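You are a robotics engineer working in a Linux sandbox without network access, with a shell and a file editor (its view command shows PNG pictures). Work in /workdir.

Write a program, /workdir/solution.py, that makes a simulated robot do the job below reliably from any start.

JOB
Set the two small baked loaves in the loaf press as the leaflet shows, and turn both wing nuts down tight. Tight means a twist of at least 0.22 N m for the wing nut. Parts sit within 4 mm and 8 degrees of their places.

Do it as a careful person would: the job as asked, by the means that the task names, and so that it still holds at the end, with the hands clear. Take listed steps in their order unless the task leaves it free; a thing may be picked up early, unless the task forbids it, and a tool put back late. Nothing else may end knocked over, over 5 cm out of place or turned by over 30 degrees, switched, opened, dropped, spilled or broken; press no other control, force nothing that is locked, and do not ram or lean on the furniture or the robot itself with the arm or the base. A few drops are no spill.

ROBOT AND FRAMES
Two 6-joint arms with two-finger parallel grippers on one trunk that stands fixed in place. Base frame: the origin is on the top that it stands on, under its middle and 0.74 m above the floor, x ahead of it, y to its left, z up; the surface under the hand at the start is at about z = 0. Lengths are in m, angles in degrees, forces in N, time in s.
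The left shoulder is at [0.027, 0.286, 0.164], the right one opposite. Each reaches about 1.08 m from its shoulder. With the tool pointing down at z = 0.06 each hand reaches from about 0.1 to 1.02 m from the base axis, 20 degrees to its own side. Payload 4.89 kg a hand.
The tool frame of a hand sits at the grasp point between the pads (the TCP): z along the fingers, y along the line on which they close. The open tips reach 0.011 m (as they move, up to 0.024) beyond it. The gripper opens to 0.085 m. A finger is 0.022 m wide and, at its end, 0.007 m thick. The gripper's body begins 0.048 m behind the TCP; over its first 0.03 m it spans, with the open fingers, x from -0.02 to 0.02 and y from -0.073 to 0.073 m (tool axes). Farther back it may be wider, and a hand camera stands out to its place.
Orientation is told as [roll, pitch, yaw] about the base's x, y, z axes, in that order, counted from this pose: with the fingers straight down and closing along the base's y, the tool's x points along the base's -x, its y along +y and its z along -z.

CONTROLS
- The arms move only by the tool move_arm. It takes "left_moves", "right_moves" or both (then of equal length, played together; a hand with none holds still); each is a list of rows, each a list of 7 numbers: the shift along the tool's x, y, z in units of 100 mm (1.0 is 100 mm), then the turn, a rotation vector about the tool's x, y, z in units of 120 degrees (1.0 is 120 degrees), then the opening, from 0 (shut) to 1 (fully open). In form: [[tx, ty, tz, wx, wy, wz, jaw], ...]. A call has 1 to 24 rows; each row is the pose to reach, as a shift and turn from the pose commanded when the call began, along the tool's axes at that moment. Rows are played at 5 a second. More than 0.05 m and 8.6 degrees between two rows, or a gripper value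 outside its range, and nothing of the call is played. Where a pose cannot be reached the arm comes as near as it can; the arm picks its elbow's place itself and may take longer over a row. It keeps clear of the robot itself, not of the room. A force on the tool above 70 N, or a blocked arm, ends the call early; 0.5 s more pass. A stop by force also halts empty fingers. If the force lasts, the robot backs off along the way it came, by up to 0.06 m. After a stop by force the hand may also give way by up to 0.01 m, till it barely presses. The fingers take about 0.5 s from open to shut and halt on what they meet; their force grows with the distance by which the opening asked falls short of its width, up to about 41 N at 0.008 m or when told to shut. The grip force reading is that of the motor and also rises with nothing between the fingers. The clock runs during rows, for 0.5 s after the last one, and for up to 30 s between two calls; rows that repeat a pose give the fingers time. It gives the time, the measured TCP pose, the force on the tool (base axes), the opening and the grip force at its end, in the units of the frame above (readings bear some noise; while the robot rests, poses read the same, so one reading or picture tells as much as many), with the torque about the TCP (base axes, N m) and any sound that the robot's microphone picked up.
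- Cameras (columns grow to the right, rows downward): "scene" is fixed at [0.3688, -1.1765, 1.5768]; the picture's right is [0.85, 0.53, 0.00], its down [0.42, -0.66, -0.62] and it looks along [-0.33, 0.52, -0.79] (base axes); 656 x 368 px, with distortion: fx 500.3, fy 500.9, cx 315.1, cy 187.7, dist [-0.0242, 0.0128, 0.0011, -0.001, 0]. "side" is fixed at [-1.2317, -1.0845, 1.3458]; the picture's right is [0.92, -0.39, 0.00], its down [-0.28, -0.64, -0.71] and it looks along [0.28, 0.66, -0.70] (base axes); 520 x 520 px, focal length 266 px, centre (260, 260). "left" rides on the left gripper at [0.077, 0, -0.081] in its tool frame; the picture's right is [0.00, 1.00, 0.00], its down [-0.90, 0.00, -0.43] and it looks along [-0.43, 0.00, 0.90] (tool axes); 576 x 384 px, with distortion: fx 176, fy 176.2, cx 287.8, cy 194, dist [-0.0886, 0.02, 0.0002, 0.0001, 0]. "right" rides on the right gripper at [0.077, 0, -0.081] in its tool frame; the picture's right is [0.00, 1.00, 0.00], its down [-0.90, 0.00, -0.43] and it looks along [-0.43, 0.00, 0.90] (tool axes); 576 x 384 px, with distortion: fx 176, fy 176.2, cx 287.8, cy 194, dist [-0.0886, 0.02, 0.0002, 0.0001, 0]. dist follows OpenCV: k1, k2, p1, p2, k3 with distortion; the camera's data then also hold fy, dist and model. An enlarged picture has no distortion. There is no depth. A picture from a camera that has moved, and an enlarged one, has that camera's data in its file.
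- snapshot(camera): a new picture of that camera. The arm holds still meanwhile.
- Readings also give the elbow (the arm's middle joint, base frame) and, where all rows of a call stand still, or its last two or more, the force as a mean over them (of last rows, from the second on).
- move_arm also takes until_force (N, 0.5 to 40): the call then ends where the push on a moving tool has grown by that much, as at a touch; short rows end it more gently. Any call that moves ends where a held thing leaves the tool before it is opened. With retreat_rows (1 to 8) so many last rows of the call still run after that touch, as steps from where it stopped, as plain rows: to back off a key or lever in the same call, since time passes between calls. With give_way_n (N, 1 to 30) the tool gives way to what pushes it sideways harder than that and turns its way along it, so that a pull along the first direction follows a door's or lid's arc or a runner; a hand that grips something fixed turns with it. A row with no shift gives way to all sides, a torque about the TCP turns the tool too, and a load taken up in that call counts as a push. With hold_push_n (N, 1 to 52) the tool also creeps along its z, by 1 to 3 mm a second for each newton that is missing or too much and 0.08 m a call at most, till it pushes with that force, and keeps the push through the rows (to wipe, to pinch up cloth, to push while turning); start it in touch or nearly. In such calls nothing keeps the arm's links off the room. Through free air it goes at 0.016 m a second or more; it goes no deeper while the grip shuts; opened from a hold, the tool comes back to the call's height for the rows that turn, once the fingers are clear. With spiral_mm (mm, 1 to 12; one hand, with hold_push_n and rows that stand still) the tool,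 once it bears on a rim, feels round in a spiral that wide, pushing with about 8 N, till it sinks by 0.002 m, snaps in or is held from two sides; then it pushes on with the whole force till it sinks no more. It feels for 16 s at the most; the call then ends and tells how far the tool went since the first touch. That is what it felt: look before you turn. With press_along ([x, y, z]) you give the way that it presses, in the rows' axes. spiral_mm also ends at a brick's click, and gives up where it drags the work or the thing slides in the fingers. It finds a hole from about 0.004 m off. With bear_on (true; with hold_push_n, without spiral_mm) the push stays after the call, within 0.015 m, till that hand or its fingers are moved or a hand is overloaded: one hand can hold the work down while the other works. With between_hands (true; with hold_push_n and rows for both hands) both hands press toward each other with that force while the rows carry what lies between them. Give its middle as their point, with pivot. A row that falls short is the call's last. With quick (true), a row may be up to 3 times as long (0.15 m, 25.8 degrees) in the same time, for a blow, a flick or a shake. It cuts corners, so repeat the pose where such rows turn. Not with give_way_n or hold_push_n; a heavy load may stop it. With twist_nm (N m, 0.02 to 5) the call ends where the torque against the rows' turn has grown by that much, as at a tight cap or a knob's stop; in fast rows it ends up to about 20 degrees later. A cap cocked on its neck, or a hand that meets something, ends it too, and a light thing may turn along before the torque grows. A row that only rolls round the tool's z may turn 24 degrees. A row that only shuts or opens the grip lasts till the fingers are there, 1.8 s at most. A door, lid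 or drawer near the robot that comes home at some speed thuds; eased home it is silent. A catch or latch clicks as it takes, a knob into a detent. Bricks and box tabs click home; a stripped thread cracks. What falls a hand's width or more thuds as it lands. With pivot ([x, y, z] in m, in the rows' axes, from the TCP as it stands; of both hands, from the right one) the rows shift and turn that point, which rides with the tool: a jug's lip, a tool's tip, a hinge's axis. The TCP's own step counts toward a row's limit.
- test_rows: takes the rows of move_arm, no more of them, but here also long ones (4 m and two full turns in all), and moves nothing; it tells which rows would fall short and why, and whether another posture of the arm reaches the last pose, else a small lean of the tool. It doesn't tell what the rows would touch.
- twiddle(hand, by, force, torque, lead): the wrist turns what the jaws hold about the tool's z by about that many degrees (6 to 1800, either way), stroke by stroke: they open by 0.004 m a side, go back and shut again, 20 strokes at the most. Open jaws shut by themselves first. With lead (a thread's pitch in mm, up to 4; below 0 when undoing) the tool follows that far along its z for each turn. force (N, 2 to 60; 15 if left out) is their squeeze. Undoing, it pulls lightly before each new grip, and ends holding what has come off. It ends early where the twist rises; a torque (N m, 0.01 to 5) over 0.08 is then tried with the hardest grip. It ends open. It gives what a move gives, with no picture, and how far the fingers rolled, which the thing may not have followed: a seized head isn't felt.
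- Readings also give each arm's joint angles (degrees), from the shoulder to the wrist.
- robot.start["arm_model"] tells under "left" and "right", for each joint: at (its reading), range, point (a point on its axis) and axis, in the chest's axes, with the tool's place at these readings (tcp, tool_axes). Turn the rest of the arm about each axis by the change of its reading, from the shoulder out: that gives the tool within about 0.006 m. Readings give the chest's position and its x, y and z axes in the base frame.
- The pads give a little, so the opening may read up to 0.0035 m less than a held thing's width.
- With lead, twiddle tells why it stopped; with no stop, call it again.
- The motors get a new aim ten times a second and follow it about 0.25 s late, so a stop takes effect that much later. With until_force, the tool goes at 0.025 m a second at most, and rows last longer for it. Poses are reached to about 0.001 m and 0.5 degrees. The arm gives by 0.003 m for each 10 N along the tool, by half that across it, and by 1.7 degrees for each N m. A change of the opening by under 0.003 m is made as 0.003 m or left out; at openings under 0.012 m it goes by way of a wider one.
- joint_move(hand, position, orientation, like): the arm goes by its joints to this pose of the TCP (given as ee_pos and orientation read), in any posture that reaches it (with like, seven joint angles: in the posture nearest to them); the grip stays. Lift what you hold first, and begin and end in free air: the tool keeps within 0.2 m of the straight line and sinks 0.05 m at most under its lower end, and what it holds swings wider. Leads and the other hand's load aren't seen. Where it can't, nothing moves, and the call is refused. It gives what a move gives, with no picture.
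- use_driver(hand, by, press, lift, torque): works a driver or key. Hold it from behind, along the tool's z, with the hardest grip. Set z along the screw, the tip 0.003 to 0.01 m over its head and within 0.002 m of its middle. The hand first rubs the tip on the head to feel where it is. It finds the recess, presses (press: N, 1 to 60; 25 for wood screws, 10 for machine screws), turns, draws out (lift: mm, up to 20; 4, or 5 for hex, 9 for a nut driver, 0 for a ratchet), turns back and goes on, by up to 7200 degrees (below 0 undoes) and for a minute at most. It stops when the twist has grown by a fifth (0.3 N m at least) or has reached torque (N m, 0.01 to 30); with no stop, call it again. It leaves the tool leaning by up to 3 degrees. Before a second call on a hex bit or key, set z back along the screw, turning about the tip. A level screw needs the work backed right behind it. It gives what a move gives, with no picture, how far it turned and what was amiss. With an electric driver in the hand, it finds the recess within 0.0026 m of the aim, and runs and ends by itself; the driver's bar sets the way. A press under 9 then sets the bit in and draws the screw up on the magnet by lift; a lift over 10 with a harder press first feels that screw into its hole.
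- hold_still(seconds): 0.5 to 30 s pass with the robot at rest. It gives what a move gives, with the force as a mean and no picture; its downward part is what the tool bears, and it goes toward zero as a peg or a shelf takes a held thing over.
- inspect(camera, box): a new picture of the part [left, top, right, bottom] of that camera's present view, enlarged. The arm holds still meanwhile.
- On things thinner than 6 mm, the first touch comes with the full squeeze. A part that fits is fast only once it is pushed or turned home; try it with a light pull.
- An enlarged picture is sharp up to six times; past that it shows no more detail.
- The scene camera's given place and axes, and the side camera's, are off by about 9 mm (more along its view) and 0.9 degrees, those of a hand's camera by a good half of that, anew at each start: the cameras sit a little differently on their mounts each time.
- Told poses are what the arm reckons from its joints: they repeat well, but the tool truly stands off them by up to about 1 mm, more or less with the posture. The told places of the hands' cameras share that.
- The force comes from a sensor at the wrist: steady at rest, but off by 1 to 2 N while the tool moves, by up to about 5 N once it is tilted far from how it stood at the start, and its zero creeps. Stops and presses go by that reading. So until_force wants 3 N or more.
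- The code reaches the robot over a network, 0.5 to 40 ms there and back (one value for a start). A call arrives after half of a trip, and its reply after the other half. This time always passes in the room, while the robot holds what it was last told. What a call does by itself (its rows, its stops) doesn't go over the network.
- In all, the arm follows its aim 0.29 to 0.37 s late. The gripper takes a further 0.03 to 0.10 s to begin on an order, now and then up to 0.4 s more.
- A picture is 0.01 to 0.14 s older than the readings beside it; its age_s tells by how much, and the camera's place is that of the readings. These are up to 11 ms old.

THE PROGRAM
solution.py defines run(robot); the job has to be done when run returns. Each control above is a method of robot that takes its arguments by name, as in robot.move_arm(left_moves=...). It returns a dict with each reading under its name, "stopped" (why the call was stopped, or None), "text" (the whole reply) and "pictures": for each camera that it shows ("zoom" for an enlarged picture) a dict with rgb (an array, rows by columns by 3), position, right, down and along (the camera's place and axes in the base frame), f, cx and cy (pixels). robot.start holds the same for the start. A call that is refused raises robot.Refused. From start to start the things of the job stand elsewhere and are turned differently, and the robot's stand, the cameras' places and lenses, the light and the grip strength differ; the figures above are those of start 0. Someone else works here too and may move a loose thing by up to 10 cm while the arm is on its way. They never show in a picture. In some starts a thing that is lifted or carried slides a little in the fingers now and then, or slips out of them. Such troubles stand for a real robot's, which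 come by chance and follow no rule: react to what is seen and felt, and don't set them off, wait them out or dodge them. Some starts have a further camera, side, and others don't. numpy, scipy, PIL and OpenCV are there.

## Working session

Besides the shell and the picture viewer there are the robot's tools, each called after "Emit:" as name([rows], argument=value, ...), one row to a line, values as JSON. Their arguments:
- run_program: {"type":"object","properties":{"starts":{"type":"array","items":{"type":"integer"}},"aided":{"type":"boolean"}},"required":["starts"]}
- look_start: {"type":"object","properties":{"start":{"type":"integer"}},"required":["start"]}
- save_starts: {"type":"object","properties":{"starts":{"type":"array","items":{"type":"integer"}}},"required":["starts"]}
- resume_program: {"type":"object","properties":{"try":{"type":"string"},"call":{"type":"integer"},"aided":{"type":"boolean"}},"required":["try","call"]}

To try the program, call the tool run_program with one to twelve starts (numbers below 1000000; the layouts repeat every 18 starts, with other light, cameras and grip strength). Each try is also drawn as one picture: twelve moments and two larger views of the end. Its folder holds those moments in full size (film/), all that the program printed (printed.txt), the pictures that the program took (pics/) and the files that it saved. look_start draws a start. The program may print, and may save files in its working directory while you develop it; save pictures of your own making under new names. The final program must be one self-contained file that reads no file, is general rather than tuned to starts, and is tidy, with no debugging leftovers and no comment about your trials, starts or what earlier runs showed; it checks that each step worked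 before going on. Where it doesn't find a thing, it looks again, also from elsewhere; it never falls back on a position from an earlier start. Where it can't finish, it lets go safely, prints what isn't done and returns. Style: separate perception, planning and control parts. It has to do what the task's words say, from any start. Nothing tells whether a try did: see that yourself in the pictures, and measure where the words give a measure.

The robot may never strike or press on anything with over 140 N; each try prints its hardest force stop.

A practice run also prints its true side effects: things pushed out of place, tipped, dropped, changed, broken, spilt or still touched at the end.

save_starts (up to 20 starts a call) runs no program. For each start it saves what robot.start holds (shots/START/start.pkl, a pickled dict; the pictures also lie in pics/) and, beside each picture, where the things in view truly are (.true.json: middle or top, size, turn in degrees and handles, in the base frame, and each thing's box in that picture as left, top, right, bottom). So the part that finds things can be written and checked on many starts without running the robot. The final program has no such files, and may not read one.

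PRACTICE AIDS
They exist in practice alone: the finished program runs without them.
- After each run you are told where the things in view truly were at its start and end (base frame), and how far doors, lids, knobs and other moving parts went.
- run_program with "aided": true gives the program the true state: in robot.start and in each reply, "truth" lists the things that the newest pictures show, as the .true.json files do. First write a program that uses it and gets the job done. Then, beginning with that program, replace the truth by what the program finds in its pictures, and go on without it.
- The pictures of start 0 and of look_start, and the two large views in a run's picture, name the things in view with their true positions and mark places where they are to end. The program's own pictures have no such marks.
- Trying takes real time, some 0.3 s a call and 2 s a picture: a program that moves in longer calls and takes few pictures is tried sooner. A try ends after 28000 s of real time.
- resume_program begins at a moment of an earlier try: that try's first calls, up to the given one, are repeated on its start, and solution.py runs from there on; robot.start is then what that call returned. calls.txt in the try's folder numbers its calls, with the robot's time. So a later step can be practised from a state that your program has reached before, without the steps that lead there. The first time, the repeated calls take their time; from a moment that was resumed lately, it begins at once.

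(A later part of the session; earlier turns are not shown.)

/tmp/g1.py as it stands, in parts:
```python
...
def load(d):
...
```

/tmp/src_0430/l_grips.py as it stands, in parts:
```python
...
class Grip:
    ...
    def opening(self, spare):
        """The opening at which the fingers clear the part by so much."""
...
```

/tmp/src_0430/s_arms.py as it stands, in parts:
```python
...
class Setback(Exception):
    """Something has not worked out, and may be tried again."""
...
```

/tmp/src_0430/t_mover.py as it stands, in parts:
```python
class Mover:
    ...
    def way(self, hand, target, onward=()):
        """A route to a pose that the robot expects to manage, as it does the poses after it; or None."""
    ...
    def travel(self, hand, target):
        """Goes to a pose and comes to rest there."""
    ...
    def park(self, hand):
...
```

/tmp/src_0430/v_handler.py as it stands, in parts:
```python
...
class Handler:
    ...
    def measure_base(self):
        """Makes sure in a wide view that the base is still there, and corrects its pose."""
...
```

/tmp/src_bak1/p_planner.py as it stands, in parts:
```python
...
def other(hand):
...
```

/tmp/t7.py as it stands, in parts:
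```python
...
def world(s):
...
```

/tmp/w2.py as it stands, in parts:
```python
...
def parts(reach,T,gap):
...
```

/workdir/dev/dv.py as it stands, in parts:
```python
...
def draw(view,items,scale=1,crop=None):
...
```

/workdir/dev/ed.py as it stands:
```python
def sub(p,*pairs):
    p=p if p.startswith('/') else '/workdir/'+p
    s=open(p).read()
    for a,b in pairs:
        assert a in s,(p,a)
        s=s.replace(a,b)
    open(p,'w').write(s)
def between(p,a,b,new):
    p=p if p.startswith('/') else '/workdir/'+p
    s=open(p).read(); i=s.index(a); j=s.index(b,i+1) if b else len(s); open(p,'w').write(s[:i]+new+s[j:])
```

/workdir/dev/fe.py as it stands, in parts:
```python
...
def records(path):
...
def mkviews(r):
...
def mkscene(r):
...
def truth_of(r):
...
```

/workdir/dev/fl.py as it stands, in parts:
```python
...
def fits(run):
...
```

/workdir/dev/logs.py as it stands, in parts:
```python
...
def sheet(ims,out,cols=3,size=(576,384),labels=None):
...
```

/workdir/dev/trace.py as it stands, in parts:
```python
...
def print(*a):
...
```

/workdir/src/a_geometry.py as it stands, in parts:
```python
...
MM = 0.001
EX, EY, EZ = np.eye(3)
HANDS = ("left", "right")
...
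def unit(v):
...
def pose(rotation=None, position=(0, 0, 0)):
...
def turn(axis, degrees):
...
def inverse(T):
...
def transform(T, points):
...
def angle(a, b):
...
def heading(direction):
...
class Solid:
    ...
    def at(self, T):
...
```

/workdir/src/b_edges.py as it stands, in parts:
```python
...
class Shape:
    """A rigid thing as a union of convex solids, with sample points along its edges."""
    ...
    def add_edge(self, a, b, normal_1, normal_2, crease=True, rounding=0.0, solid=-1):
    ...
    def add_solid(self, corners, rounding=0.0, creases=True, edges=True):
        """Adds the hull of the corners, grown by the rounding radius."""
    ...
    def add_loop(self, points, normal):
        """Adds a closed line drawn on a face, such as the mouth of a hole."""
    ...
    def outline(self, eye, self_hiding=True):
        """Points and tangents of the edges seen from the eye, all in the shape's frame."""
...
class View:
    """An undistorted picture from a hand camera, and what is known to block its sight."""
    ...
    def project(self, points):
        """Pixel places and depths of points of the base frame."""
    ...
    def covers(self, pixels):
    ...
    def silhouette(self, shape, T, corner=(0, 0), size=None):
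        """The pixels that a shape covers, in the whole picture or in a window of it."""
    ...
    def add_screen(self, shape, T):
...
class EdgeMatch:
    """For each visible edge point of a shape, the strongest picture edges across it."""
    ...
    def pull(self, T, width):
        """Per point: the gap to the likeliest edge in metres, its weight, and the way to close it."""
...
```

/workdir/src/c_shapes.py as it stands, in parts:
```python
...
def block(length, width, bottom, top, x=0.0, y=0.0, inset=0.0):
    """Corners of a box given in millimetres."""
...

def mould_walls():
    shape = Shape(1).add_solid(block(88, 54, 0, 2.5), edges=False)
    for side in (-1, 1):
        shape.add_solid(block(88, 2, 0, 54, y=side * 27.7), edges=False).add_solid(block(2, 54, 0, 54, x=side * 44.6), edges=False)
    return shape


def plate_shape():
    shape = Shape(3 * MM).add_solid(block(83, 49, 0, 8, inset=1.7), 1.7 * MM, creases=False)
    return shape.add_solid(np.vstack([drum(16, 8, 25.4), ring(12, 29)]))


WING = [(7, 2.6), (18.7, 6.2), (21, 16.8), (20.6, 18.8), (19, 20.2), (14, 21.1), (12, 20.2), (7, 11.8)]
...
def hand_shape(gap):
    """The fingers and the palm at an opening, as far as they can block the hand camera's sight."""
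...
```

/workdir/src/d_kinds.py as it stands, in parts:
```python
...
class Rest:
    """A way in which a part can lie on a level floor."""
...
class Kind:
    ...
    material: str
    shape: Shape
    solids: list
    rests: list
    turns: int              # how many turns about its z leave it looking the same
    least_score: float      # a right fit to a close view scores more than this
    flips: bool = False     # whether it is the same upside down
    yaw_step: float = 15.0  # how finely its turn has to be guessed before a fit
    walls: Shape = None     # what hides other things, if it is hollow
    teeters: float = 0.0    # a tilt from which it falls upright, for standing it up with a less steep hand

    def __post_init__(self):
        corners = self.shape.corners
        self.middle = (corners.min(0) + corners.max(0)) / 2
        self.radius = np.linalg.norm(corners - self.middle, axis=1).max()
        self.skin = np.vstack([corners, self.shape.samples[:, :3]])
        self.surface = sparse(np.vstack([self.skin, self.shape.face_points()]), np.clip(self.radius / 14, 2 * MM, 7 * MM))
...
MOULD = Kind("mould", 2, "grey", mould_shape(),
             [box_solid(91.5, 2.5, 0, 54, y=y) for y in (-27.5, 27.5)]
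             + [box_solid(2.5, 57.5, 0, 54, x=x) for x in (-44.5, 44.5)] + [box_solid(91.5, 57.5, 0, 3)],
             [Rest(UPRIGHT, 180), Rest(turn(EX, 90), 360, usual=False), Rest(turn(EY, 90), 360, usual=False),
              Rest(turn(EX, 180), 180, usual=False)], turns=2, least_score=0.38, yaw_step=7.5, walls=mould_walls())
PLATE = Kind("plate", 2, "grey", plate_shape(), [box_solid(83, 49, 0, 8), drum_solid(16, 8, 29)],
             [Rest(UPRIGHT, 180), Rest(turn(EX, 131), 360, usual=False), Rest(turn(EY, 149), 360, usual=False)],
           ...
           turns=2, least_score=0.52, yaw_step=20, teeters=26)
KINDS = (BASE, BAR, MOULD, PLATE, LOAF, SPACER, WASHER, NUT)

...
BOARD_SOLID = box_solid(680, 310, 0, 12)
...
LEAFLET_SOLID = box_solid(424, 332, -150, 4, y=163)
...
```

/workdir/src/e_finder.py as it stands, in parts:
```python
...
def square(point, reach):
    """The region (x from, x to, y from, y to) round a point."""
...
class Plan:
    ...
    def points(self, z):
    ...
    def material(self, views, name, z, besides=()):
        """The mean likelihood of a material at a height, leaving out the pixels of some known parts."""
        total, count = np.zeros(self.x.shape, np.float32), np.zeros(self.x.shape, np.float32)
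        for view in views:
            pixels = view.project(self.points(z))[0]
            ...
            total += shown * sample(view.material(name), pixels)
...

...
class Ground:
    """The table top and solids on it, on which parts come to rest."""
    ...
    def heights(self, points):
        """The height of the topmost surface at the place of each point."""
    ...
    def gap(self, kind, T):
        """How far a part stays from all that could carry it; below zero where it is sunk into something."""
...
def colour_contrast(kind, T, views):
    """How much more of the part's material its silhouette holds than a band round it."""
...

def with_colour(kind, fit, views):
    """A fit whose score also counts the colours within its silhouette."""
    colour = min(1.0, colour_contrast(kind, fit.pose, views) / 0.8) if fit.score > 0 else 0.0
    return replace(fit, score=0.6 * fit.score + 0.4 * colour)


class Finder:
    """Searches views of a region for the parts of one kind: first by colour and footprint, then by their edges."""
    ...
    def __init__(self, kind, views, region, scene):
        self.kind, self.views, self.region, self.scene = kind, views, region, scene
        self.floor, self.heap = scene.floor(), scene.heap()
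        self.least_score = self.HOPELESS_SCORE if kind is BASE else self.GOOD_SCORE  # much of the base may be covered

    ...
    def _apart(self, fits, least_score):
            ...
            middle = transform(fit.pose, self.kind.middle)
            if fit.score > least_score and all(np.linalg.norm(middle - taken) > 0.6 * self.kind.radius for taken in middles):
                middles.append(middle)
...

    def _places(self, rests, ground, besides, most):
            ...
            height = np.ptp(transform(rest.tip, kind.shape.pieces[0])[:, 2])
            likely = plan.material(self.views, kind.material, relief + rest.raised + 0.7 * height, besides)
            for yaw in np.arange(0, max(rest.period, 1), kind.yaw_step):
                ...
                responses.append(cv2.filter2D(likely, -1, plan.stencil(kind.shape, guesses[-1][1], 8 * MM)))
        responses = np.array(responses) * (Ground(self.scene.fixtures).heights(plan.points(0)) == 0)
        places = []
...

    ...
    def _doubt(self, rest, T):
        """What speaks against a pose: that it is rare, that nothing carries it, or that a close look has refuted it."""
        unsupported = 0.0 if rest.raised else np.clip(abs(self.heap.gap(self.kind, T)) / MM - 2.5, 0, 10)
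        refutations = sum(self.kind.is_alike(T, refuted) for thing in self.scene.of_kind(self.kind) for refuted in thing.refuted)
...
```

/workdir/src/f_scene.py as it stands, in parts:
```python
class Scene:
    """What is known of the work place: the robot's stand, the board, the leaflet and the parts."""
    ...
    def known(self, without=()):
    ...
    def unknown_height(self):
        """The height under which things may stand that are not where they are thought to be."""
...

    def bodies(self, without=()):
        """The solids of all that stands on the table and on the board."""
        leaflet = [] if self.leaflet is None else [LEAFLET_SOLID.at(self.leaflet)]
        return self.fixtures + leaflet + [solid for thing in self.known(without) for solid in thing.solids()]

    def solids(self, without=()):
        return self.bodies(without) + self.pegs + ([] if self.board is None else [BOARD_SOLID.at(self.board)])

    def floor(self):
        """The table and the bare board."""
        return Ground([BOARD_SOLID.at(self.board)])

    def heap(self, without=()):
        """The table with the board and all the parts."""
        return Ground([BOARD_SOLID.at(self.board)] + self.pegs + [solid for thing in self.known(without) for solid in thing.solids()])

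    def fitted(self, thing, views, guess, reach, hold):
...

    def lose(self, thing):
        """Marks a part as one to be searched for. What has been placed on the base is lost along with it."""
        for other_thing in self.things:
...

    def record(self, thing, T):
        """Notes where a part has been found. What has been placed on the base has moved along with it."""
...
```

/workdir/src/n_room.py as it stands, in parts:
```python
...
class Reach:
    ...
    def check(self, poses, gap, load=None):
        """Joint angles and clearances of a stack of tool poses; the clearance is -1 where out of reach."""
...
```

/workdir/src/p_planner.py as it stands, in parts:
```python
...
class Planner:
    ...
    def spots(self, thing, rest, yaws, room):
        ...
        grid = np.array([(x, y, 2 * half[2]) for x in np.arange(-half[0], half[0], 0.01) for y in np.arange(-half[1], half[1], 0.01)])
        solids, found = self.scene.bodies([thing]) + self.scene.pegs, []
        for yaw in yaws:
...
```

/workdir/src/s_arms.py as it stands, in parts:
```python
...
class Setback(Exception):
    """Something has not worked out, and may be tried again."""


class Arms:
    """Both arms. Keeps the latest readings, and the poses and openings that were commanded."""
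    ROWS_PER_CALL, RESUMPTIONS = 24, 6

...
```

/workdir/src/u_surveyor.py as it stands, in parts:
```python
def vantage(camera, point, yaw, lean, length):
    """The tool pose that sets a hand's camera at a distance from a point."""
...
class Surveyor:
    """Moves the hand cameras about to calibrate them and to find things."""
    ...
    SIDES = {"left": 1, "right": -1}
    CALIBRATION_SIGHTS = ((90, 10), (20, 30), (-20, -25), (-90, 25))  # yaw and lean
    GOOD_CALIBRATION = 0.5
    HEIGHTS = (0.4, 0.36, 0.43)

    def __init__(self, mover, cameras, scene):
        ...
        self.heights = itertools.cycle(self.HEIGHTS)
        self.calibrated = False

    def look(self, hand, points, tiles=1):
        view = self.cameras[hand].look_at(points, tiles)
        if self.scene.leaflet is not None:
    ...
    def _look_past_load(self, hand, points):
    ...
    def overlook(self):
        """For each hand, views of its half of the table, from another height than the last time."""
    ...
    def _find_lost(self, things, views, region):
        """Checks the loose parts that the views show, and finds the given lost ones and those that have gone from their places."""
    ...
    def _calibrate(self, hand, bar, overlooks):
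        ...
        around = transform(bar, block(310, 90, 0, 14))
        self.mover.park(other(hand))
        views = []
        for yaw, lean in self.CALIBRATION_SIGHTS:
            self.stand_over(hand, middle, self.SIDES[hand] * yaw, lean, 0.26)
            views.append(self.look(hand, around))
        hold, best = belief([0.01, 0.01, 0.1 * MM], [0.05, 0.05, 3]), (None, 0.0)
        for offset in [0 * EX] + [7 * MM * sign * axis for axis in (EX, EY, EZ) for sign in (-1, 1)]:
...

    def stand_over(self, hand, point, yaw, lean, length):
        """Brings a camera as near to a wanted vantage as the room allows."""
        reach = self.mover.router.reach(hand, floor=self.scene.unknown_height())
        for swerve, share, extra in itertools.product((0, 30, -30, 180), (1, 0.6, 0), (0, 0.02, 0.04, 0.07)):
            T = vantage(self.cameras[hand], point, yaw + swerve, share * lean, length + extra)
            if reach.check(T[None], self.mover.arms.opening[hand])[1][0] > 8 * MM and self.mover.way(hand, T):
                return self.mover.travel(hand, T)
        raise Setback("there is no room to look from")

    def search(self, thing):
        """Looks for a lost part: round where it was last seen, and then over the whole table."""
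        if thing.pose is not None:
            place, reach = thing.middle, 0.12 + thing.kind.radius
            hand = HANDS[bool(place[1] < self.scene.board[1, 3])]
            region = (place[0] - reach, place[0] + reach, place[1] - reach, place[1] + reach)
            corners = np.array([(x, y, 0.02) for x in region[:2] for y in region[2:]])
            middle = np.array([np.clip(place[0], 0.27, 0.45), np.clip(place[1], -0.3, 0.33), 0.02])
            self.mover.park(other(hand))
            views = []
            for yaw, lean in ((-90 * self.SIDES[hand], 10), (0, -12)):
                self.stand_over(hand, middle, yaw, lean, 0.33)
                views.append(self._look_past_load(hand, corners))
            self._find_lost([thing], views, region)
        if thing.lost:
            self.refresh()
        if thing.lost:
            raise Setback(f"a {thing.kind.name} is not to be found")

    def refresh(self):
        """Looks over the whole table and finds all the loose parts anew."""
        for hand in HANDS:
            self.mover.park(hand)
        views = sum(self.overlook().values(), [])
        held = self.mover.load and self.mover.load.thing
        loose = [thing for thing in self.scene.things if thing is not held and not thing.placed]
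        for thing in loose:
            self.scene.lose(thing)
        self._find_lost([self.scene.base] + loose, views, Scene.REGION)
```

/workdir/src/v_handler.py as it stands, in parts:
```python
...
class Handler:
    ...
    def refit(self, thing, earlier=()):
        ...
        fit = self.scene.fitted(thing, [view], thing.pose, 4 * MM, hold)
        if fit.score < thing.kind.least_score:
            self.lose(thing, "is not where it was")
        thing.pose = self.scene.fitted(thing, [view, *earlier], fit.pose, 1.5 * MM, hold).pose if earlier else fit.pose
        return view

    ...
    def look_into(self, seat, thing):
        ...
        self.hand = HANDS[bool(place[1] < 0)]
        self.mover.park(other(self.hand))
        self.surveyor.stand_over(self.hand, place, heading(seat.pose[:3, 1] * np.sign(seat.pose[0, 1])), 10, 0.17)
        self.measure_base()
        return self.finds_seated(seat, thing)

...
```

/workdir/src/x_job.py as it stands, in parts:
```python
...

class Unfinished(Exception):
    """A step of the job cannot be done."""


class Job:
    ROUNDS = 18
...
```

```bash
cd /workdir && cat > dev/fv.py <<'EOF'
"""fv.py FILE:i:kind ...: crops of the views round what the finder finds"""
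import sys; args=sys.argv[1:]; sys.argv=['x']
exec(open('/workdir/dev/fe.py').read())
ims=[];lab=[]
for a in args:
    f,i,k,*at=a.split(':'); r=list(records(glob.glob(f'/workdir/data/*{f}*.pkl')[0]))[int(i)]; sc,want=mkscene(r); views=mkviews(r); kind=[x for x in KINDS if k in x.name][0]
    log=[]; o=Finder._apart
    def ap(s,fits,ls):
        if s.kind is kind: log[:]=fits
        return o(s,fits,ls)
    Finder._apart=ap; before=[t.pose for t in sc.things]
    Surveyor(type('M',(),dict(load=None)),None,sc)._find_lost(want,views,r['region']); Finder._apart=o
    print(a,[(round(x.score,2),(transform(x.pose,kind.middle)*1e3).round().tolist(),round(angle(x.pose[:3,2],EZ))) for x in sorted(log,key=lambda x:-x.score)[:5]])
    print('   true',[((v[1]*1e3).round().tolist(),v[3]) for v in truth_of(r).values() if v[0]==kind.name])
    ts=[t for t,b in zip(sc.things,before) if t.kind is kind and t.pose is not None and (t.pose is not b or t.lost)]
    c=np.array([float(x) for x in at[0].split(',')])/1e3 if at else ts[-1].middle
    for v in views:
        p,d=v.project(c); R=(kind.radius+.025)*v.f/d
        if not v.covers(p): continue
        M=np.array([[150/R,0,150-p[0]*150/R],[0,150/R,150-p[1]*150/R]]); im=cv2.warpAffine(v.rgb,M,(300,300),flags=cv2.INTER_CUBIC)
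        for t in ts:
            P=transform(t.pose,kind.shape.outline(transform(inverse(t.pose),v.eye))[0])
            for u in v.project(P)[0]@M[:,:2].T+M[:,2]: cv2.circle(im,tuple(np.round(u*8).astype(int)),6,(255,0,255),-1,cv2.LINE_AA,3)
        ims.append(im); lab.append(a[4:22])
sheet(ims,'/tmp/s.png',cols=4 if len(ims)<13 else 5,size=(300,300),labels=lab)
EOF
python3 dev/fv.py 017_start62:4:loaf 017_start66:5:loaf 017_start66:3:mould 027_start63:2:mould 027_start63:2:washer 027_start69:2:mould
```

```text
017_start62:4:loaf [(np.float64(0.61), [250.0, -369.0, 35.0], 90), (np.float64(0.61), [250.0, -369.0, 35.0], 90), (np.float64(0.59), [254.0, -370.0, 31.0], 0), (np.float64(0.16), [236.0, -417.0, 30.0], 7), (np.float64(0.15), [272.0, -326.0, 31.0], 0)]
   true [([245.0, -105.0, 54.0], 0), ([250.0, -368.0, 32.0], 0)]
017_start66:5:loaf [(np.float64(0.65), [294.0, -242.0, 35.0], 90), (np.float64(0.65), [294.0, -242.0, 35.0], 90), (np.float64(0.63), [294.0, -243.0, 31.0], 0), (np.float64(0.48), [413.0, -207.0, 70.0], 0), (np.float64(0.18), [337.0, -262.0, 31.0], 0)]
   true [([416.0, -207.0, 32.0], 0), ([295.0, -241.0, 32.0], 0)]
017_start66:3:mould [(np.float64(0.56), [478.0, 362.0, 39.0], 180), (np.float64(0.56), [478.0, 362.0, 39.0], 180), (np.float64(0.52), [484.0, 372.0, 39.0], 0), (np.float64(0.28), [458.0, 330.0, 39.0], 0), (np.float64(0.28), [458.0, 330.0, 39.0], 0)]
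   true [([475.0, 360.0, 39.0], 0), ([250.0, 27.0, 57.0], 0)]
027_start63:2:mould [(np.float64(0.68), [339.0, 339.0, 42.0], 1), (np.float64(0.53), [478.0, 220.0, 45.0], 14), (np.float64(0.3), [468.0, 206.0, 39.0], 0), (np.float64(0.28), [458.0, 227.0, 58.0], 90), (np.float64(0.26), [308.0, 316.0, 44.0], 90)]
   true [([476.0, 222.0, 47.0], 76), ([339.0, 340.0, 39.0], 0)]
027_start63:2:washer [(np.float64(0.35), [338.0, 454.0, 2.0], 0), (np.float64(0.35), [338.0, 454.0, 2.0], 0), (0.29, [302.0, 470.0, 10.0], 0), (0.27, [339.0, 518.0, 10.0], 0), (0.24, [322.0, 523.0, 10.0], 0)]
   true [([480.0, 151.0, 14.0], 0), ([469.0, 129.0, 22.0], 0)]
027_start69:2:mould [(np.float64(0.5), [402.0, 402.0, 35.0], 29), (np.float64(0.46), [422.0, 274.0, 111.0], 91), (np.float64(0.28), [417.0, 393.0, 58.0], 90), (np.float64(0.28), [417.0, 393.0, 58.0], 90), (np.float64(0.24), [376.0, 421.0, 36.0], 10)]
   true [([403.0, 400.0, 36.0], 16), ([436.0, 280.0, 39.0], 0)]
```

View /tmp/s.png

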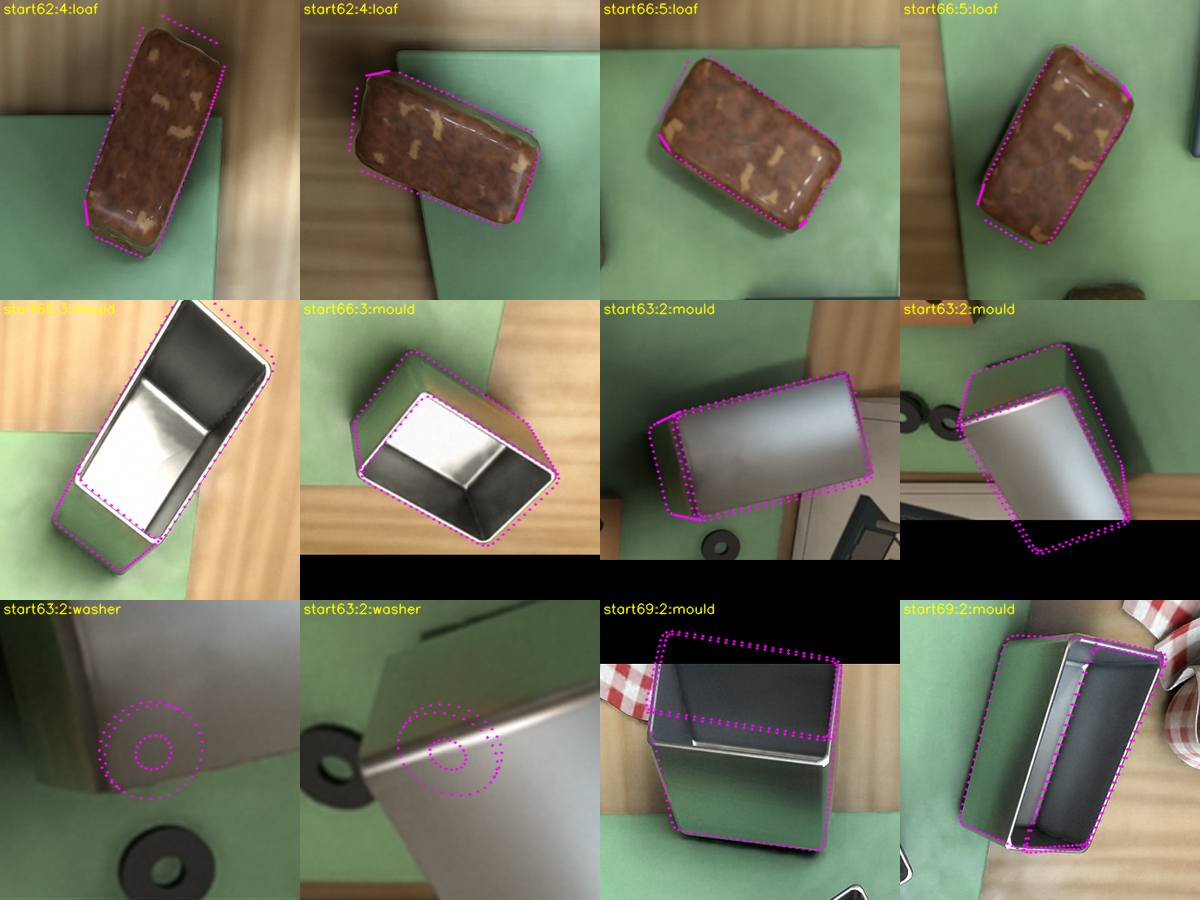

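```bash
cd /workdir && cat > /tmp/m1.py <<'EOF'
import sys; sys.argv=['x']
exec(open('/workdir/dev/fe.py').read())
V=[]
for run in ['027_start54','027_start56','027_start57','027_start58','027_start66','027_start70','027_start71']:
    L=load(f'/workdir/runs/{run}/log.pkl')
    for q in records(f'/workdir/runs/{run}/fits.pkl'):
        if q['kind']=='mould' and q['who'] in('refit','finds_seated') and q['score']>0.5 and q['nviews']==1:
            v=View(pic(L[q['n']])['rgb'],q['f'],q['centre'],q['tool'],inverse(q['tool'])@q['cam']); v.add_screen(hand_shape(0.07),q['tool']); V.append((v,q['pose']))
print(len(V))
def inside(l,w,z,floor=True,corners=True):
    s=Shape(4*MM); s.solids=mould_walls().solids; P=block(l,w,z,z)[[0,2,6,4]]
    if floor: s.add_loop(P,EZ)
    if corners:
        for p in P: s.add_edge(p,p+(0.052-p[2])*EZ,-np.sign(p[0])*EX,-np.sign(p[1])*EY)
    return s
def sup(s):
    a=[];g=[]
    for v,T in V:
        m=EdgeMatch(v,s,T,2*MM)
        if m.count: a.append(m.pull(T,0.5*MM)[4])
    a=np.concatenate(a); return round(a.mean(),2),len(a)//len(V)
for z in (2.6,3.2,4,5):
    print(z,[(l,w,sup(inside(l,w,z,corners=False))) for l,w in ((87,53.4),(86,52.4),(85,51.4),(84,50.4))])
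print([(l,w,sup(inside(l,w,3,floor=False))) for l,w in ((87,53.4),(86,52.4),(85,51.4),(84,50.4))])
EOF
python3 /tmp/m1.py | sed 's/np.float64//g; s/np.float32//g'
```

```text
42
2.6 [(87, 53.4, ((0.3), 49)), (86, 52.4, ((0.35), 49)), (85, 51.4, ((0.37), 48)), (84, 50.4, ((0.37), 48))]
3.2 [(87, 53.4, ((0.3), 49)), (86, 52.4, ((0.34), 50)), (85, 51.4, ((0.37), 48)), (84, 50.4, ((0.38), 48))]
4 [(87, 53.4, ((0.27), 49)), (86, 52.4, ((0.34), 50)), (85, 51.4, ((0.37), 48)), (84, 50.4, ((0.39), 48))]
5 [(87, 53.4, ((0.22), 50)), (86, 52.4, ((0.3), 50)), (85, 51.4, ((0.36), 48)), (84, 50.4, ((0.4), 49))]
[(87, 53.4, ((0.29), 24)), (86, 52.4, ((0.35), 24)), (85, 51.4, ((0.43), 25)), (84, 50.4, ((0.49), 26))]
```

```bash
cd /workdir && sed -i '/^for z in/,$d' /tmp/m1.py && cat >> /tmp/m1.py <<'EOF'
ims=[]
for v,T in V[::7][:6]:
    ims.append(draw(v,[(inside(84,50.4,4),T),(MOULD.shape,T)],scale=1))
sheet(ims,'/tmp/s.png',cols=3,size=(528,352))
for z in (2.6,4,5.5,7):
    print(z,[(l,w,sup(inside(l,w,z,corners=False))[0]) for l,w in ((85,51.4),(84,50.4),(83,49.4),(82,48.4))])
print([(l,w,sup(inside(l,w,3,floor=False))[0]) for l,w in ((84,50.4),(83,49.4),(82,48.4),(85,50),(83,51))])
EOF
python3 /tmp/m1.py | sed 's/np.float64//g; s/np.float32//g'
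```

```text
42
2.6 [(85, 51.4, (0.37)), (84, 50.4, (0.37)), (83, 49.4, (0.35)), (82, 48.4, (0.36))]
4 [(85, 51.4, (0.37)), (84, 50.4, (0.39)), (83, 49.4, (0.38)), (82, 48.4, (0.39))]
5.5 [(85, 51.4, (0.34)), (84, 50.4, (0.39)), (83, 49.4, (0.41)), (82, 48.4, (0.41))]
7 [(85, 51.4, (0.28)), (84, 50.4, (0.33)), (83, 49.4, (0.37)), (82, 48.4, (0.4))]
[(84, 50.4, (0.49)), (83, 49.4, (0.49)), (82, 48.4, (0.42)), (85, 50, (0.48)), (83, 51, (0.45))]
```

View /tmp/s.png

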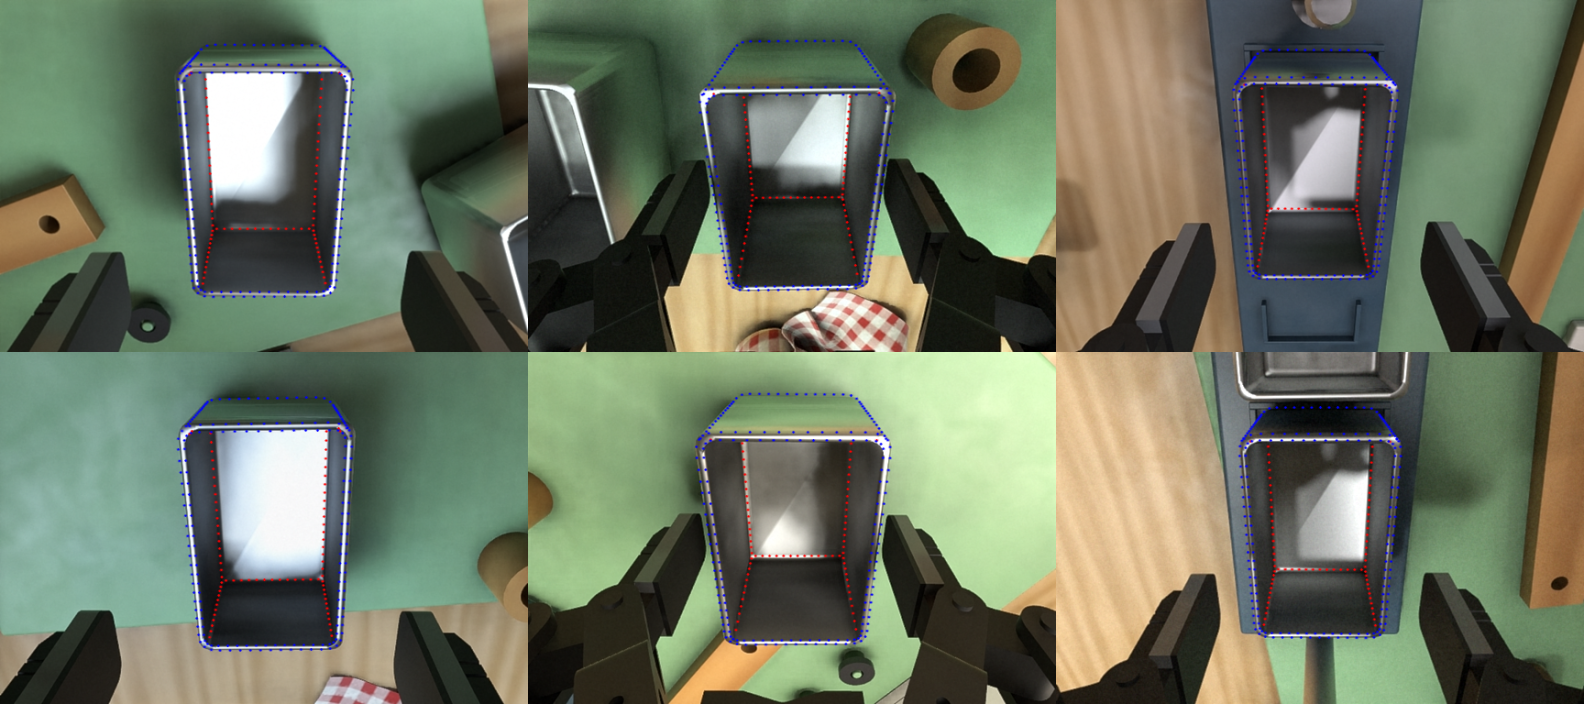

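```bash
cd /workdir && python3 - <<'EOF'
exec(open('dev/ed.py').read())
between('src/c_shapes.py',"def mould_walls():","def plate_shape",'''def mould_walls():
    """The mould as a hollow thing, with the edges inside it."""
    shape = Shape(4 * MM).add_solid(block(88, 54, 0, 2.5), edges=False)
    for side in (-1, 1):
        shape.add_solid(block(88, 2, 0, 54, y=side * 27.7), edges=False).add_solid(block(2, 54, 0, 54, x=side * 44.6), edges=False)
    floor = block(84, 50.4, 4, 4)[[0, 2, 6, 4]]
    for corner in floor:
        shape.add_edge(corner, corner + 48 * MM * EZ, -np.sign(corner[0]) * EX, -np.sign(corner[1]) * EY)
    return shape.add_loop(floor, EZ)


''')
sub('src/d_kinds.py',("    walls: Shape = None     # what hides other things, if it is hollow\n","    walls: Shape = None     # if it is hollow\n    colour_level: float = 0.7  # the share of its height at which its colour shows best from above\n"),
 ("yaw_step=7.5, walls=mould_walls())","yaw_step=7.5, walls=mould_walls(), colour_level=1)"),
 ("Rest(turn(EX, 90), 360, usual=False), Rest(turn(EY, 90), 360, usual=False),\n              Rest(turn(EX, 180), 180, usual=False)]",
  "Rest(turn(EX, 180), 180, usual=False)]\n             + [Rest(turn(axis, tip), 180, usual=False) for axis in (EX, EY) for tip in (-90, 90)]"),
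 ("usual=False)], turns=2, least_score=0.38, yaw_step=7.5, walls","usual=False)], turns=2, least_score=0.38, yaw_step=7.5, walls") if 0 else ("KINDS = (","KINDS = ("))
sub('src/d_kinds.py',("for tip in (-90, 90)], turns=2, least_score=0.38,","for tip in (-90, 90)],\n             turns=2, least_score=0.38,"))
sub('src/e_finder.py',("rest.raised + 0.7 * height","rest.raised + kind.colour_level * height"),
('''def with_colour(kind, fit, views):
    """A fit whose score also counts the colours within its silhouette."""
    colour = min(1.0, colour_contrast(kind, fit.pose, views) / 0.8) if fit.score > 0 else 0.0
    return replace(fit, score=0.6 * fit.score + 0.4 * colour)
''','''def hollowness(walls, T, views):
    """Above zero where the edges inside a hollow part are seen, and below zero where they ought to be but are not."""
    matches = [EdgeMatch(view, walls, T, 3 * MM) for view in views]
    return sum((match.pull(T, 1.2 * MM)[4] - 0.25).sum() for match in matches if match.count) / (len(views) * len(walls.samples))


def judged(kind, fit, views):
    """A fit whose score also counts what is seen within its silhouette."""
    if fit.score == 0:
        return fit
    inner = 0.0 if kind.walls is None else hollowness(kind.walls, fit.pose, views)
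    return replace(fit, score=0.6 * fit.score + 0.4 * min(1.0, colour_contrast(kind, fit.pose, views) / 0.8) + 0.7 * inner)
'''),("with_colour(","judged("))
EOF
python3 dev/fv.py 017_start66:3:mould 027_start63:1:mould 027_start63:2:mould 027_start63:3:mould 027_start69:2:mould 027_start69:4:mould 027_start59:0:nut | sed 's/np.float64//g; s/np.float32//g'
```

```text
017_start66:3:mould [((0.86), [476.0, 360.0, 39.0], 0), ((0.28), [457.0, 328.0, 39.0], 0), ((0.13), [329.0, 450.0, 27.0], 0), ((0.08), [535.0, 253.0, 39.0], 12)]
   true [([475.0, 360.0, 39.0], 0), ([250.0, 27.0, 57.0], 0)]
027_start63:1:mould [((0.82), [340.0, 339.0, 41.0], 1), ((0.69), [476.0, 222.0, 44.0], 76), ((0.46), [477.0, 226.0, 39.0], 0), ((0.46), [475.0, 226.0, 39.0], 180), ((0.17), [375.0, 370.0, 39.0], 0)]
   true [([476.0, 222.0, 47.0], 76), ([339.0, 340.0, 39.0], 0)]
027_start63:2:mould [((0.85), [339.0, 339.0, 42.0], 1), ((0.32), [478.0, 226.0, 39.0], 0), ((0.26), [462.0, 194.0, 65.0], 68), ((0.23), [452.0, 227.0, 58.0], 90), ((0.23), [452.0, 227.0, 58.0], 90)]
   true [([476.0, 222.0, 47.0], 76), ([339.0, 340.0, 39.0], 0)]
027_start63:3:mould [((0.93), [340.0, 340.0, 39.0], 0), ((0.93), [340.0, 340.0, 39.0], 0), ((0.66), [340.0, 340.0, 39.0], 180), ((0.58), [477.0, 221.0, 46.0], 74), ((0.43), [475.0, 223.0, 40.0], 180)]
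   true [([476.0, 222.0, 47.0], 76), ([339.0, 340.0, 39.0], 0)]
027_start69:2:mould [((0.73), [404.0, 400.0, 37.0], 15), ((0.16), [353.0, 416.0, 38.0], 16), ((0.16), [452.0, 396.0, 33.0], 16), ((0.11), [556.0, 268.0, 41.0], 4)]
   true [([403.0, 400.0, 36.0], 16), ([436.0, 280.0, 39.0], 0)]
027_start69:4:mould [((0.73), [404.0, 400.0, 37.0], 15), ((0.21), [356.0, 425.0, 37.0], 9), ((0.16), [452.0, 396.0, 34.0], 16), ((0.1), [555.0, 273.0, 37.0], 6)]
   true [([403.0, 400.0, 36.0], 16), ([436.0, 280.0, 39.0], 0)]
027_start59:0:nut [((0.72), [328.0, -84.0, 20.0], 89), ((0.72), [328.0, -84.0, 20.0], 89), ((0.56), [538.0, 298.0, 11.0], 0), ((0.54), [411.0, 112.0, 22.0], 0), ((0.54), [411.0, 112.0, 22.0], 0)]
   true [([411.0, 112.0, 23.0], 0), ([329.0, -84.0, 21.0], 90)]
```

View /tmp/s.png

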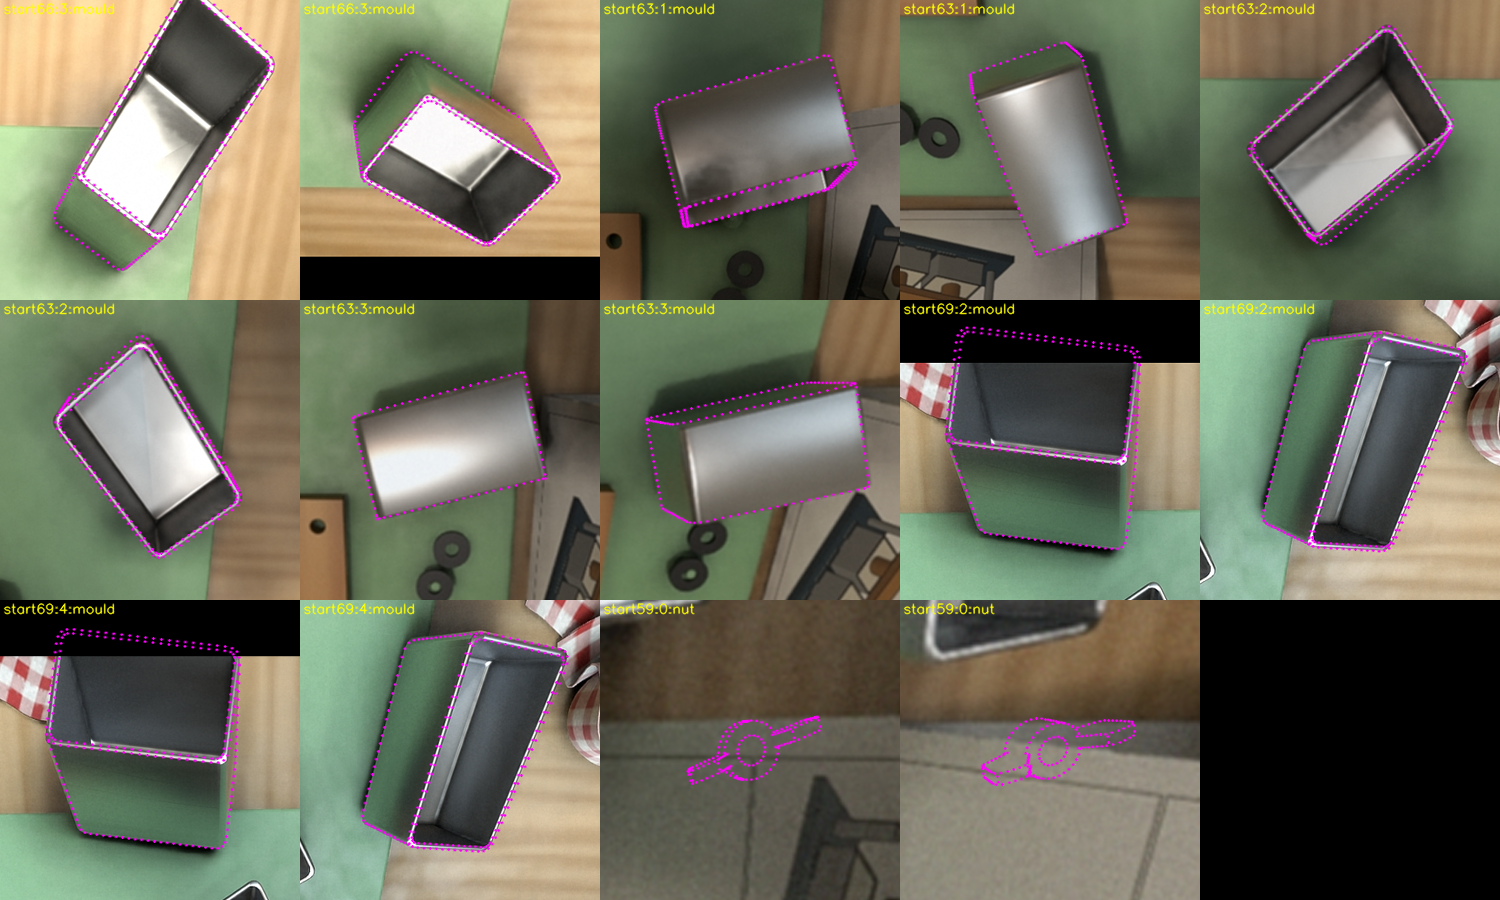

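```bash
cd /workdir && python3 - <<'EOF'
exec(open('dev/ed.py').read())
sub('src/e_finder.py',('''    return replace(fit, score=0.6 * fit.score + 0.4 * min(1.0, colour_contrast(kind, fit.pose, views) / 0.8) + 0.7 * inner)
''','''    colour = min(1.0, colour_contrast(kind, fit.pose, views) / 0.8)
    return replace(fit, score=(0.6 * fit.score + 0.4 * colour + 0.7 * inner) * min(1.0, 0.5 + fit.seen))
'''),
("(Ground(self.scene.fixtures).heights(plan.points(0)) == 0)","(Ground(self.scene.furniture()).heights(plan.points(0)) == 0)"))
sub('src/f_scene.py',('''    def bodies(self, without=()):
        """The solids of all that stands on the table and on the board."""
        leaflet = [] if self.leaflet is None else [LEAFLET_SOLID.at(self.leaflet)]
        return self.fixtures + leaflet + [solid for thing in self.known(without) for solid in thing.solids()]

    def solids(self, without=()):
        return self.bodies(without) + self.pegs + ([] if self.board is None else [BOARD_SOLID.at(self.board)])

    def floor(self):
        """The table and the bare board."""
        return Ground([BOARD_SOLID.at(self.board)])

    def heap(self, without=()):
        """The table with the board and all the parts."""
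        return Ground([BOARD_SOLID.at(self.board)] + self.pegs + [solid for thing in self.known(without) for solid in thing.solids()])
''','''    def furniture(self):
        """The solids that have nothing to do with the job."""
        return self.fixtures + ([] if self.leaflet is None else [LEAFLET_SOLID.at(self.leaflet)])

    def bodies(self, without=()):
        """The solids of the parts and of the pegs."""
        return self.pegs + [solid for thing in self.known(without) for solid in thing.solids()]

    def floor(self):
        """The table and the bare board."""
        return Ground([] if self.board is None else [BOARD_SOLID.at(self.board)])

    def heap(self, without=()):
        """The table with the board and all that lies on them."""
        return Ground(self.floor().solids + self.bodies(without))

    def solids(self, without=()):
        return self.furniture() + self.heap(without).solids
'''),
('''    def lose(self, thing):
        """Marks''','''    def refute(self, thing):
        """Notes that a close look has not shown a part in the pose on record."""
        thing.refuted += (thing.pose,)
        self.lose(thing)

    def lose(self, thing):
        """Marks'''))
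sub('src/p_planner.py',("self.scene.bodies([thing]) + self.scene.pegs, []","self.scene.furniture() + self.scene.bodies([thing]), []"))
sub('src/s_arms.py',('''    """Something has not worked out, and may be tried again."""
''','''    """Something has not worked out, and may be tried again."""


class Unfinished(Exception):
    """A step of the job cannot be done."""
'''))
p='src/u_surveyor.py'
sub(p,('''    CALIBRATION_SIGHTS = ((90, 10), (20, 30), (-20, -25), (-90, 25))  # yaw and lean
''','''    CALIBRATION_SIGHTS = ((90, 10), (20, 30), (-20, -25), (-90, 25))  # yaw and lean
    SEARCH_SIGHTS, CLOSE_SIGHTS = ((-90, 10), (0, -12)), ((90, 24), (0, -26), (-90, 24))
    SWEEP = [np.array([x, y, 0.02]) for x in (0.2, 0.45, 0.68) for y in (-0.48, -0.24, 0.0, 0.24, 0.48)]
'''),('''        self.calibrated = False

''','''        self.calibrated = False
        self.missed = set()  # the parts that have been searched for everywhere in vain

'''),
('''        self.mover.park(other(hand))
        views = []
        for yaw, lean in self.CALIBRATION_SIGHTS:
            self.stand_over(hand, middle, self.SIDES[hand] * yaw, lean, 0.26)
            views.append(self.look(hand, around))
''','''        views = [self.look(hand, around) for _ in self._stations(hand, middle, self.CALIBRATION_SIGHTS, 0.26)]
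        if len(views) < 3:
            raise Setback("there is no room to look at the bar")
'''))
between(p,"    def stand_over(",None,'''    def stand_over(self, hand, point, yaw, lean, length):
        """Brings a camera as near to a wanted vantage as the room allows. Tells whether there is room at all."""
        self.mover.park(other(hand))
        reach = self.mover.router.reach(hand, floor=self.scene.unknown_height())
        inward = unit(np.array([0.36, 0.15 * self.SIDES[hand], point[2]]) - point)
        for pull, swerve, share, extra in itertools.product((0, 0.06, 0.12, 0.2), (0, 30, -30, 180), (1, 0.6, 0), (0, 0.02, 0.04, 0.07)):
            T = vantage(self.cameras[hand], point + pull * inward, yaw + swerve, share * lean, length + extra)
            if reach.check(T[None], self.mover.arms.opening[hand])[1][0] > 8 * MM and self.mover.way(hand, T):
                self.mover.travel(hand, T)
                return True
        return False

    def _stations(self, hand, point, sights, length):
        """Takes a camera to each of the sights of a point for which there is room."""
        return (yaw for yaw, lean in sights if self.stand_over(hand, point, self.SIDES[hand] * yaw, lean, length))

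    def _look_round(self, place, reach, sights, length):
        """Views of the region round a place, and that region."""
        hand, region = HANDS[bool(place[1] < self.scene.board[1, 3])], square(place, reach)
        corners = np.array([(x, y, z) for x in region[:2] for y in region[2:] for z in (0, place[2] + 0.02)])
        return [self._look_past_load(hand, corners) for _ in self._stations(hand, place, sights, length)], region

    def _search_round(self, thing, place):
        views, region = self._look_round(place * [1, 1, 0] + 0.02 * EZ, 0.12 + thing.kind.radius, self.SEARCH_SIGHTS, 0.33)
        if views:
            self._find_lost([thing], views, region)

    def _examine(self, thing):
        """Finds a part anew in close views from all round it, which show better how it lies."""
        radius = thing.kind.radius
        views, region = self._look_round(thing.middle, radius + 0.03, self.CLOSE_SIGHTS, 0.17 + 0.6 * radius)
        if len(views) > 1:
            self.scene.lose(thing)
            self._find_lost([thing], views, region)
            if thing.lost:
                self.scene.refute(thing)

    def search(self, thing):
        """Looks for a lost part: round where it was last seen, then over the whole table, and then place by place."""
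        last = transform(self.scene.board, 0 * EZ) if thing.pose is None else thing.middle
        places = sorted(self.SWEEP, key=lambda place: np.linalg.norm(place - last))
        for place in [last] * (thing.pose is not None) + [None] + places:
            if place is None:
                self.refresh()
            else:
                self._search_round(thing, place)
            if not thing.lost:
                self._examine(thing)
            if not thing.lost:
                return
        failure = Unfinished if thing in self.missed else Setback
        self.missed.add(thing)
        raise failure(f"a {thing.kind.name} is not to be found")

    def refresh(self):
        """Looks over the whole table for all the loose parts."""
        for hand in HANDS:
            self.mover.park(hand)
        self._find_lost(self.scene.things, sum(self.overlook().values(), []), Scene.REGION)
''')
sub('src/v_handler.py',('''        if fit.score < thing.kind.least_score:
            self.lose(thing, "is not where it was")
        thing.pose =''','''        if fit.score < thing.kind.least_score:
            self.scene.refute(thing)
            raise Setback(f"a {thing.kind.name} is not where it was")
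        thing.pose ='''),
('''        self.mover.park(other(self.hand))
        self.surveyor.stand_over(self.hand, place, heading(seat.pose[:3, 1] * np.sign(seat.pose[0, 1])), 10, 0.17)
        self.measure_base()
''','''        if not self.surveyor.stand_over(self.hand, place, heading(seat.pose[:3, 1] * np.sign(seat.pose[0, 1])), 10, 0.17):
            return False
        self.measure_base()
'''))
sub('src/x_job.py',('''class Unfinished(Exception):
    """A step of the job cannot be done."""


''',''))
EOF
(timeout 570 python3 dev/fe.py 027_start63:later 027_start69:3 017_start56:2 017_start60:2 017_start62:2 > /tmp/fe_a.txt 2>&1 &  timeout 570 python3 dev/fe.py 027_start5:survey > /tmp/fe_b.txt 2>&1; wait); cat /tmp/fe_a.txt /tmp/fe_b.txt | cut -c1-220
```

```text
027_start63 1 search mould 12s [] ['GONE washer']
027_start63 2 search mould 10s ['LOST mould true [476. 222.  47.] t76'] ['GONE washer?']
027_start63 3 refresh all 64s [] 
027_start63 4 search mould 11s [] ['GONE mould?']
027_start69 3 refresh all 49s [] 
017_start56 2 refresh all 16s [] 
017_start60 2 refresh all 26s [] 
017_start62 2 refresh all 38s [] 
027_start54 0 survey all 53s ['OFF washer at [470. 184.  14.] e[ 0.5 -1.3 -7.6] tilt 0/0', 'TWIN washer'] 
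027_start56 0 survey all 22s [] 
027_start57 0 survey all 27s [] 
027_start58 0 survey all 61s [] 
027_start59 0 survey all 60s [] 
```

```bash
cd /workdir && python3 - <<'EOF'
exec(open('dev/ed.py').read())
sub('src/e_finder.py',("all(np.linalg.norm(middle - taken) > 0.6 * self.kind.radius for taken in middles)","all(np.hypot(*(middle - taken)[:2]) > min(0.6 * self.kind.radius, 0.03) for taken in middles)"))
EOF
python3 dev/fv.py 027_start54:0:washer:470,185,22 027_start54:0:nut | sed 's/np.float64//g; s/np.float32//g'; (timeout 500 python3 dev/fe.py 017_start5:survey 017_start60:survey 017_start62:survey > /tmp/fe_a.txt 2>&1 &  timeout 500 python3 dev/fe.py 027_start6:survey 017_start64:survey 017_start65:survey 017_start67:survey > /tmp/fe_b.txt 2>&1; wait); cat /tmp/fe_a.txt /tmp/fe_b.txt | cut -c1-220
```

```text
027_start54:0:washer:470,185,22 [(0.69, [470.0, 185.0, 22.0], 0), ((0.57), [470.0, 184.0, 14.0], 0), (0.56, [470.0, 130.0, 21.0], 0), ((0.43), [471.0, 129.0, 15.0], 0), ((0.4), [541.0, 235.0, 2.0], 0)]
   true [([470.0, 185.0, 22.0], 0), ([470.0, 130.0, 22.0], 0)]
027_start54:0:nut [((0.64), [440.0, 43.0, 20.0], 89), ((0.64), [440.0, 43.0, 20.0], 89), ((0.55), [470.0, 65.0, 22.0], 0), ((0.43), [469.0, 188.0, 34.0], 89), ((0.4), [541.0, 237.0, 9.0], 80)]
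   true [([470.0, 65.0, 23.0], 0), ([439.0, 44.0, 20.0], 90)]
017_start54 0 survey all 66s [] 
017_start55 0 survey all 27s [] 
017_start56 0 survey all 26s ['LOST spacer true [161. 299.  27.] t0'] 
017_start57 0 survey all 32s [] 
017_start60 0 survey all 62s ['OFF spacer at [191. 239.  17.] e[ 0.  -0.3 -2.7] tilt 41/27', 'OFF washer at [541. 244.   2.] e[ 71.1  59.4 -19.9] tilt 0/0'] 
017_start62 0 survey all 59s [] 
027_start62 0 survey all 65s [] 
027_start63 0 survey all 53s [] 
027_start66 0 survey all 46s [] 
027_start68 0 survey all 16s [] 
027_start69 0 survey all 64s [] 
017_start64 0 survey all 22s [] 
017_start65 0 survey all 18s [] 
017_start67 0 survey all 24s [] 
```

```bash
cd /workdir && python3 - <<'EOF'
exec(open('dev/ed.py').read())
sub('src/e_finder.py',("abs(self.heap.gap(self.kind, T))","abs(self.world.gap(self.kind, T))"),("self.floor, self.heap = scene.floor(), scene.heap()","self.floor, self.heap, self.world = scene.floor(), scene.heap(), Ground(scene.solids())"))
EOF
grep -h SURVEYED runs/017_start56/notes.txt runs/017_start60/notes.txt | cut -c1-100; python3 dev/fv.py 017_start56:0:spacer:161,299,27 017_start60:0:spacer:191,239,20 017_start60:0:washer:470,185,22 | sed 's/np.float64//g; s/np.float32//g'
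```

```text
   77 #80 SURVEYED ['spacer'] [array([2.4, 1.5, 1.2]), array([-3.3, -3.9,  1.9])]
   74 #80 SURVEYED ['washer'] [array([ 5.1,  2.1, -0.6]), array([-6.1, -2.8,  1.2])]
017_start56:0:spacer:161,299,27 [((0.93), [255.0, 296.0, 27.0], 0), ((0.93), [255.0, 296.0, 27.0], 0), ((0.22), [333.0, -482.0, 16.0], 89), ((0.22), [333.0, -482.0, 16.0], 89), ((0.21), [258.0, -483.0, 16.0], 90)]
   true [([256.0, 296.0, 27.0], 0), ([161.0, 299.0, 27.0], 0)]
017_start60:0:spacer:191,239,20 [((0.75), [173.0, 324.0, 16.0], 91), ((0.75), [173.0, 324.0, 16.0], 91), ((0.6), [191.0, 239.0, 17.0], 139), ((0.6), [191.0, 239.0, 17.0], 139), ((0.5), [398.0, 173.0, 23.0], 82)]
   true [([191.0, 239.0, 20.0], 27), ([172.0, 323.0, 15.0], 90)]
017_start60:0:washer:470,185,22 [(0.68, [470.0, 186.0, 22.0], 0), ((0.46), [471.0, 184.0, 14.0], 0), (0.42, [538.0, 246.0, 10.0], 0), (0.34, [347.0, 239.0, 22.0], 0), ((0.26), [460.0, -139.0, 22.0], 0)]
   true [([470.0, 185.0, 22.0], 0), ([470.0, 130.0, 22.0], 0)]
```

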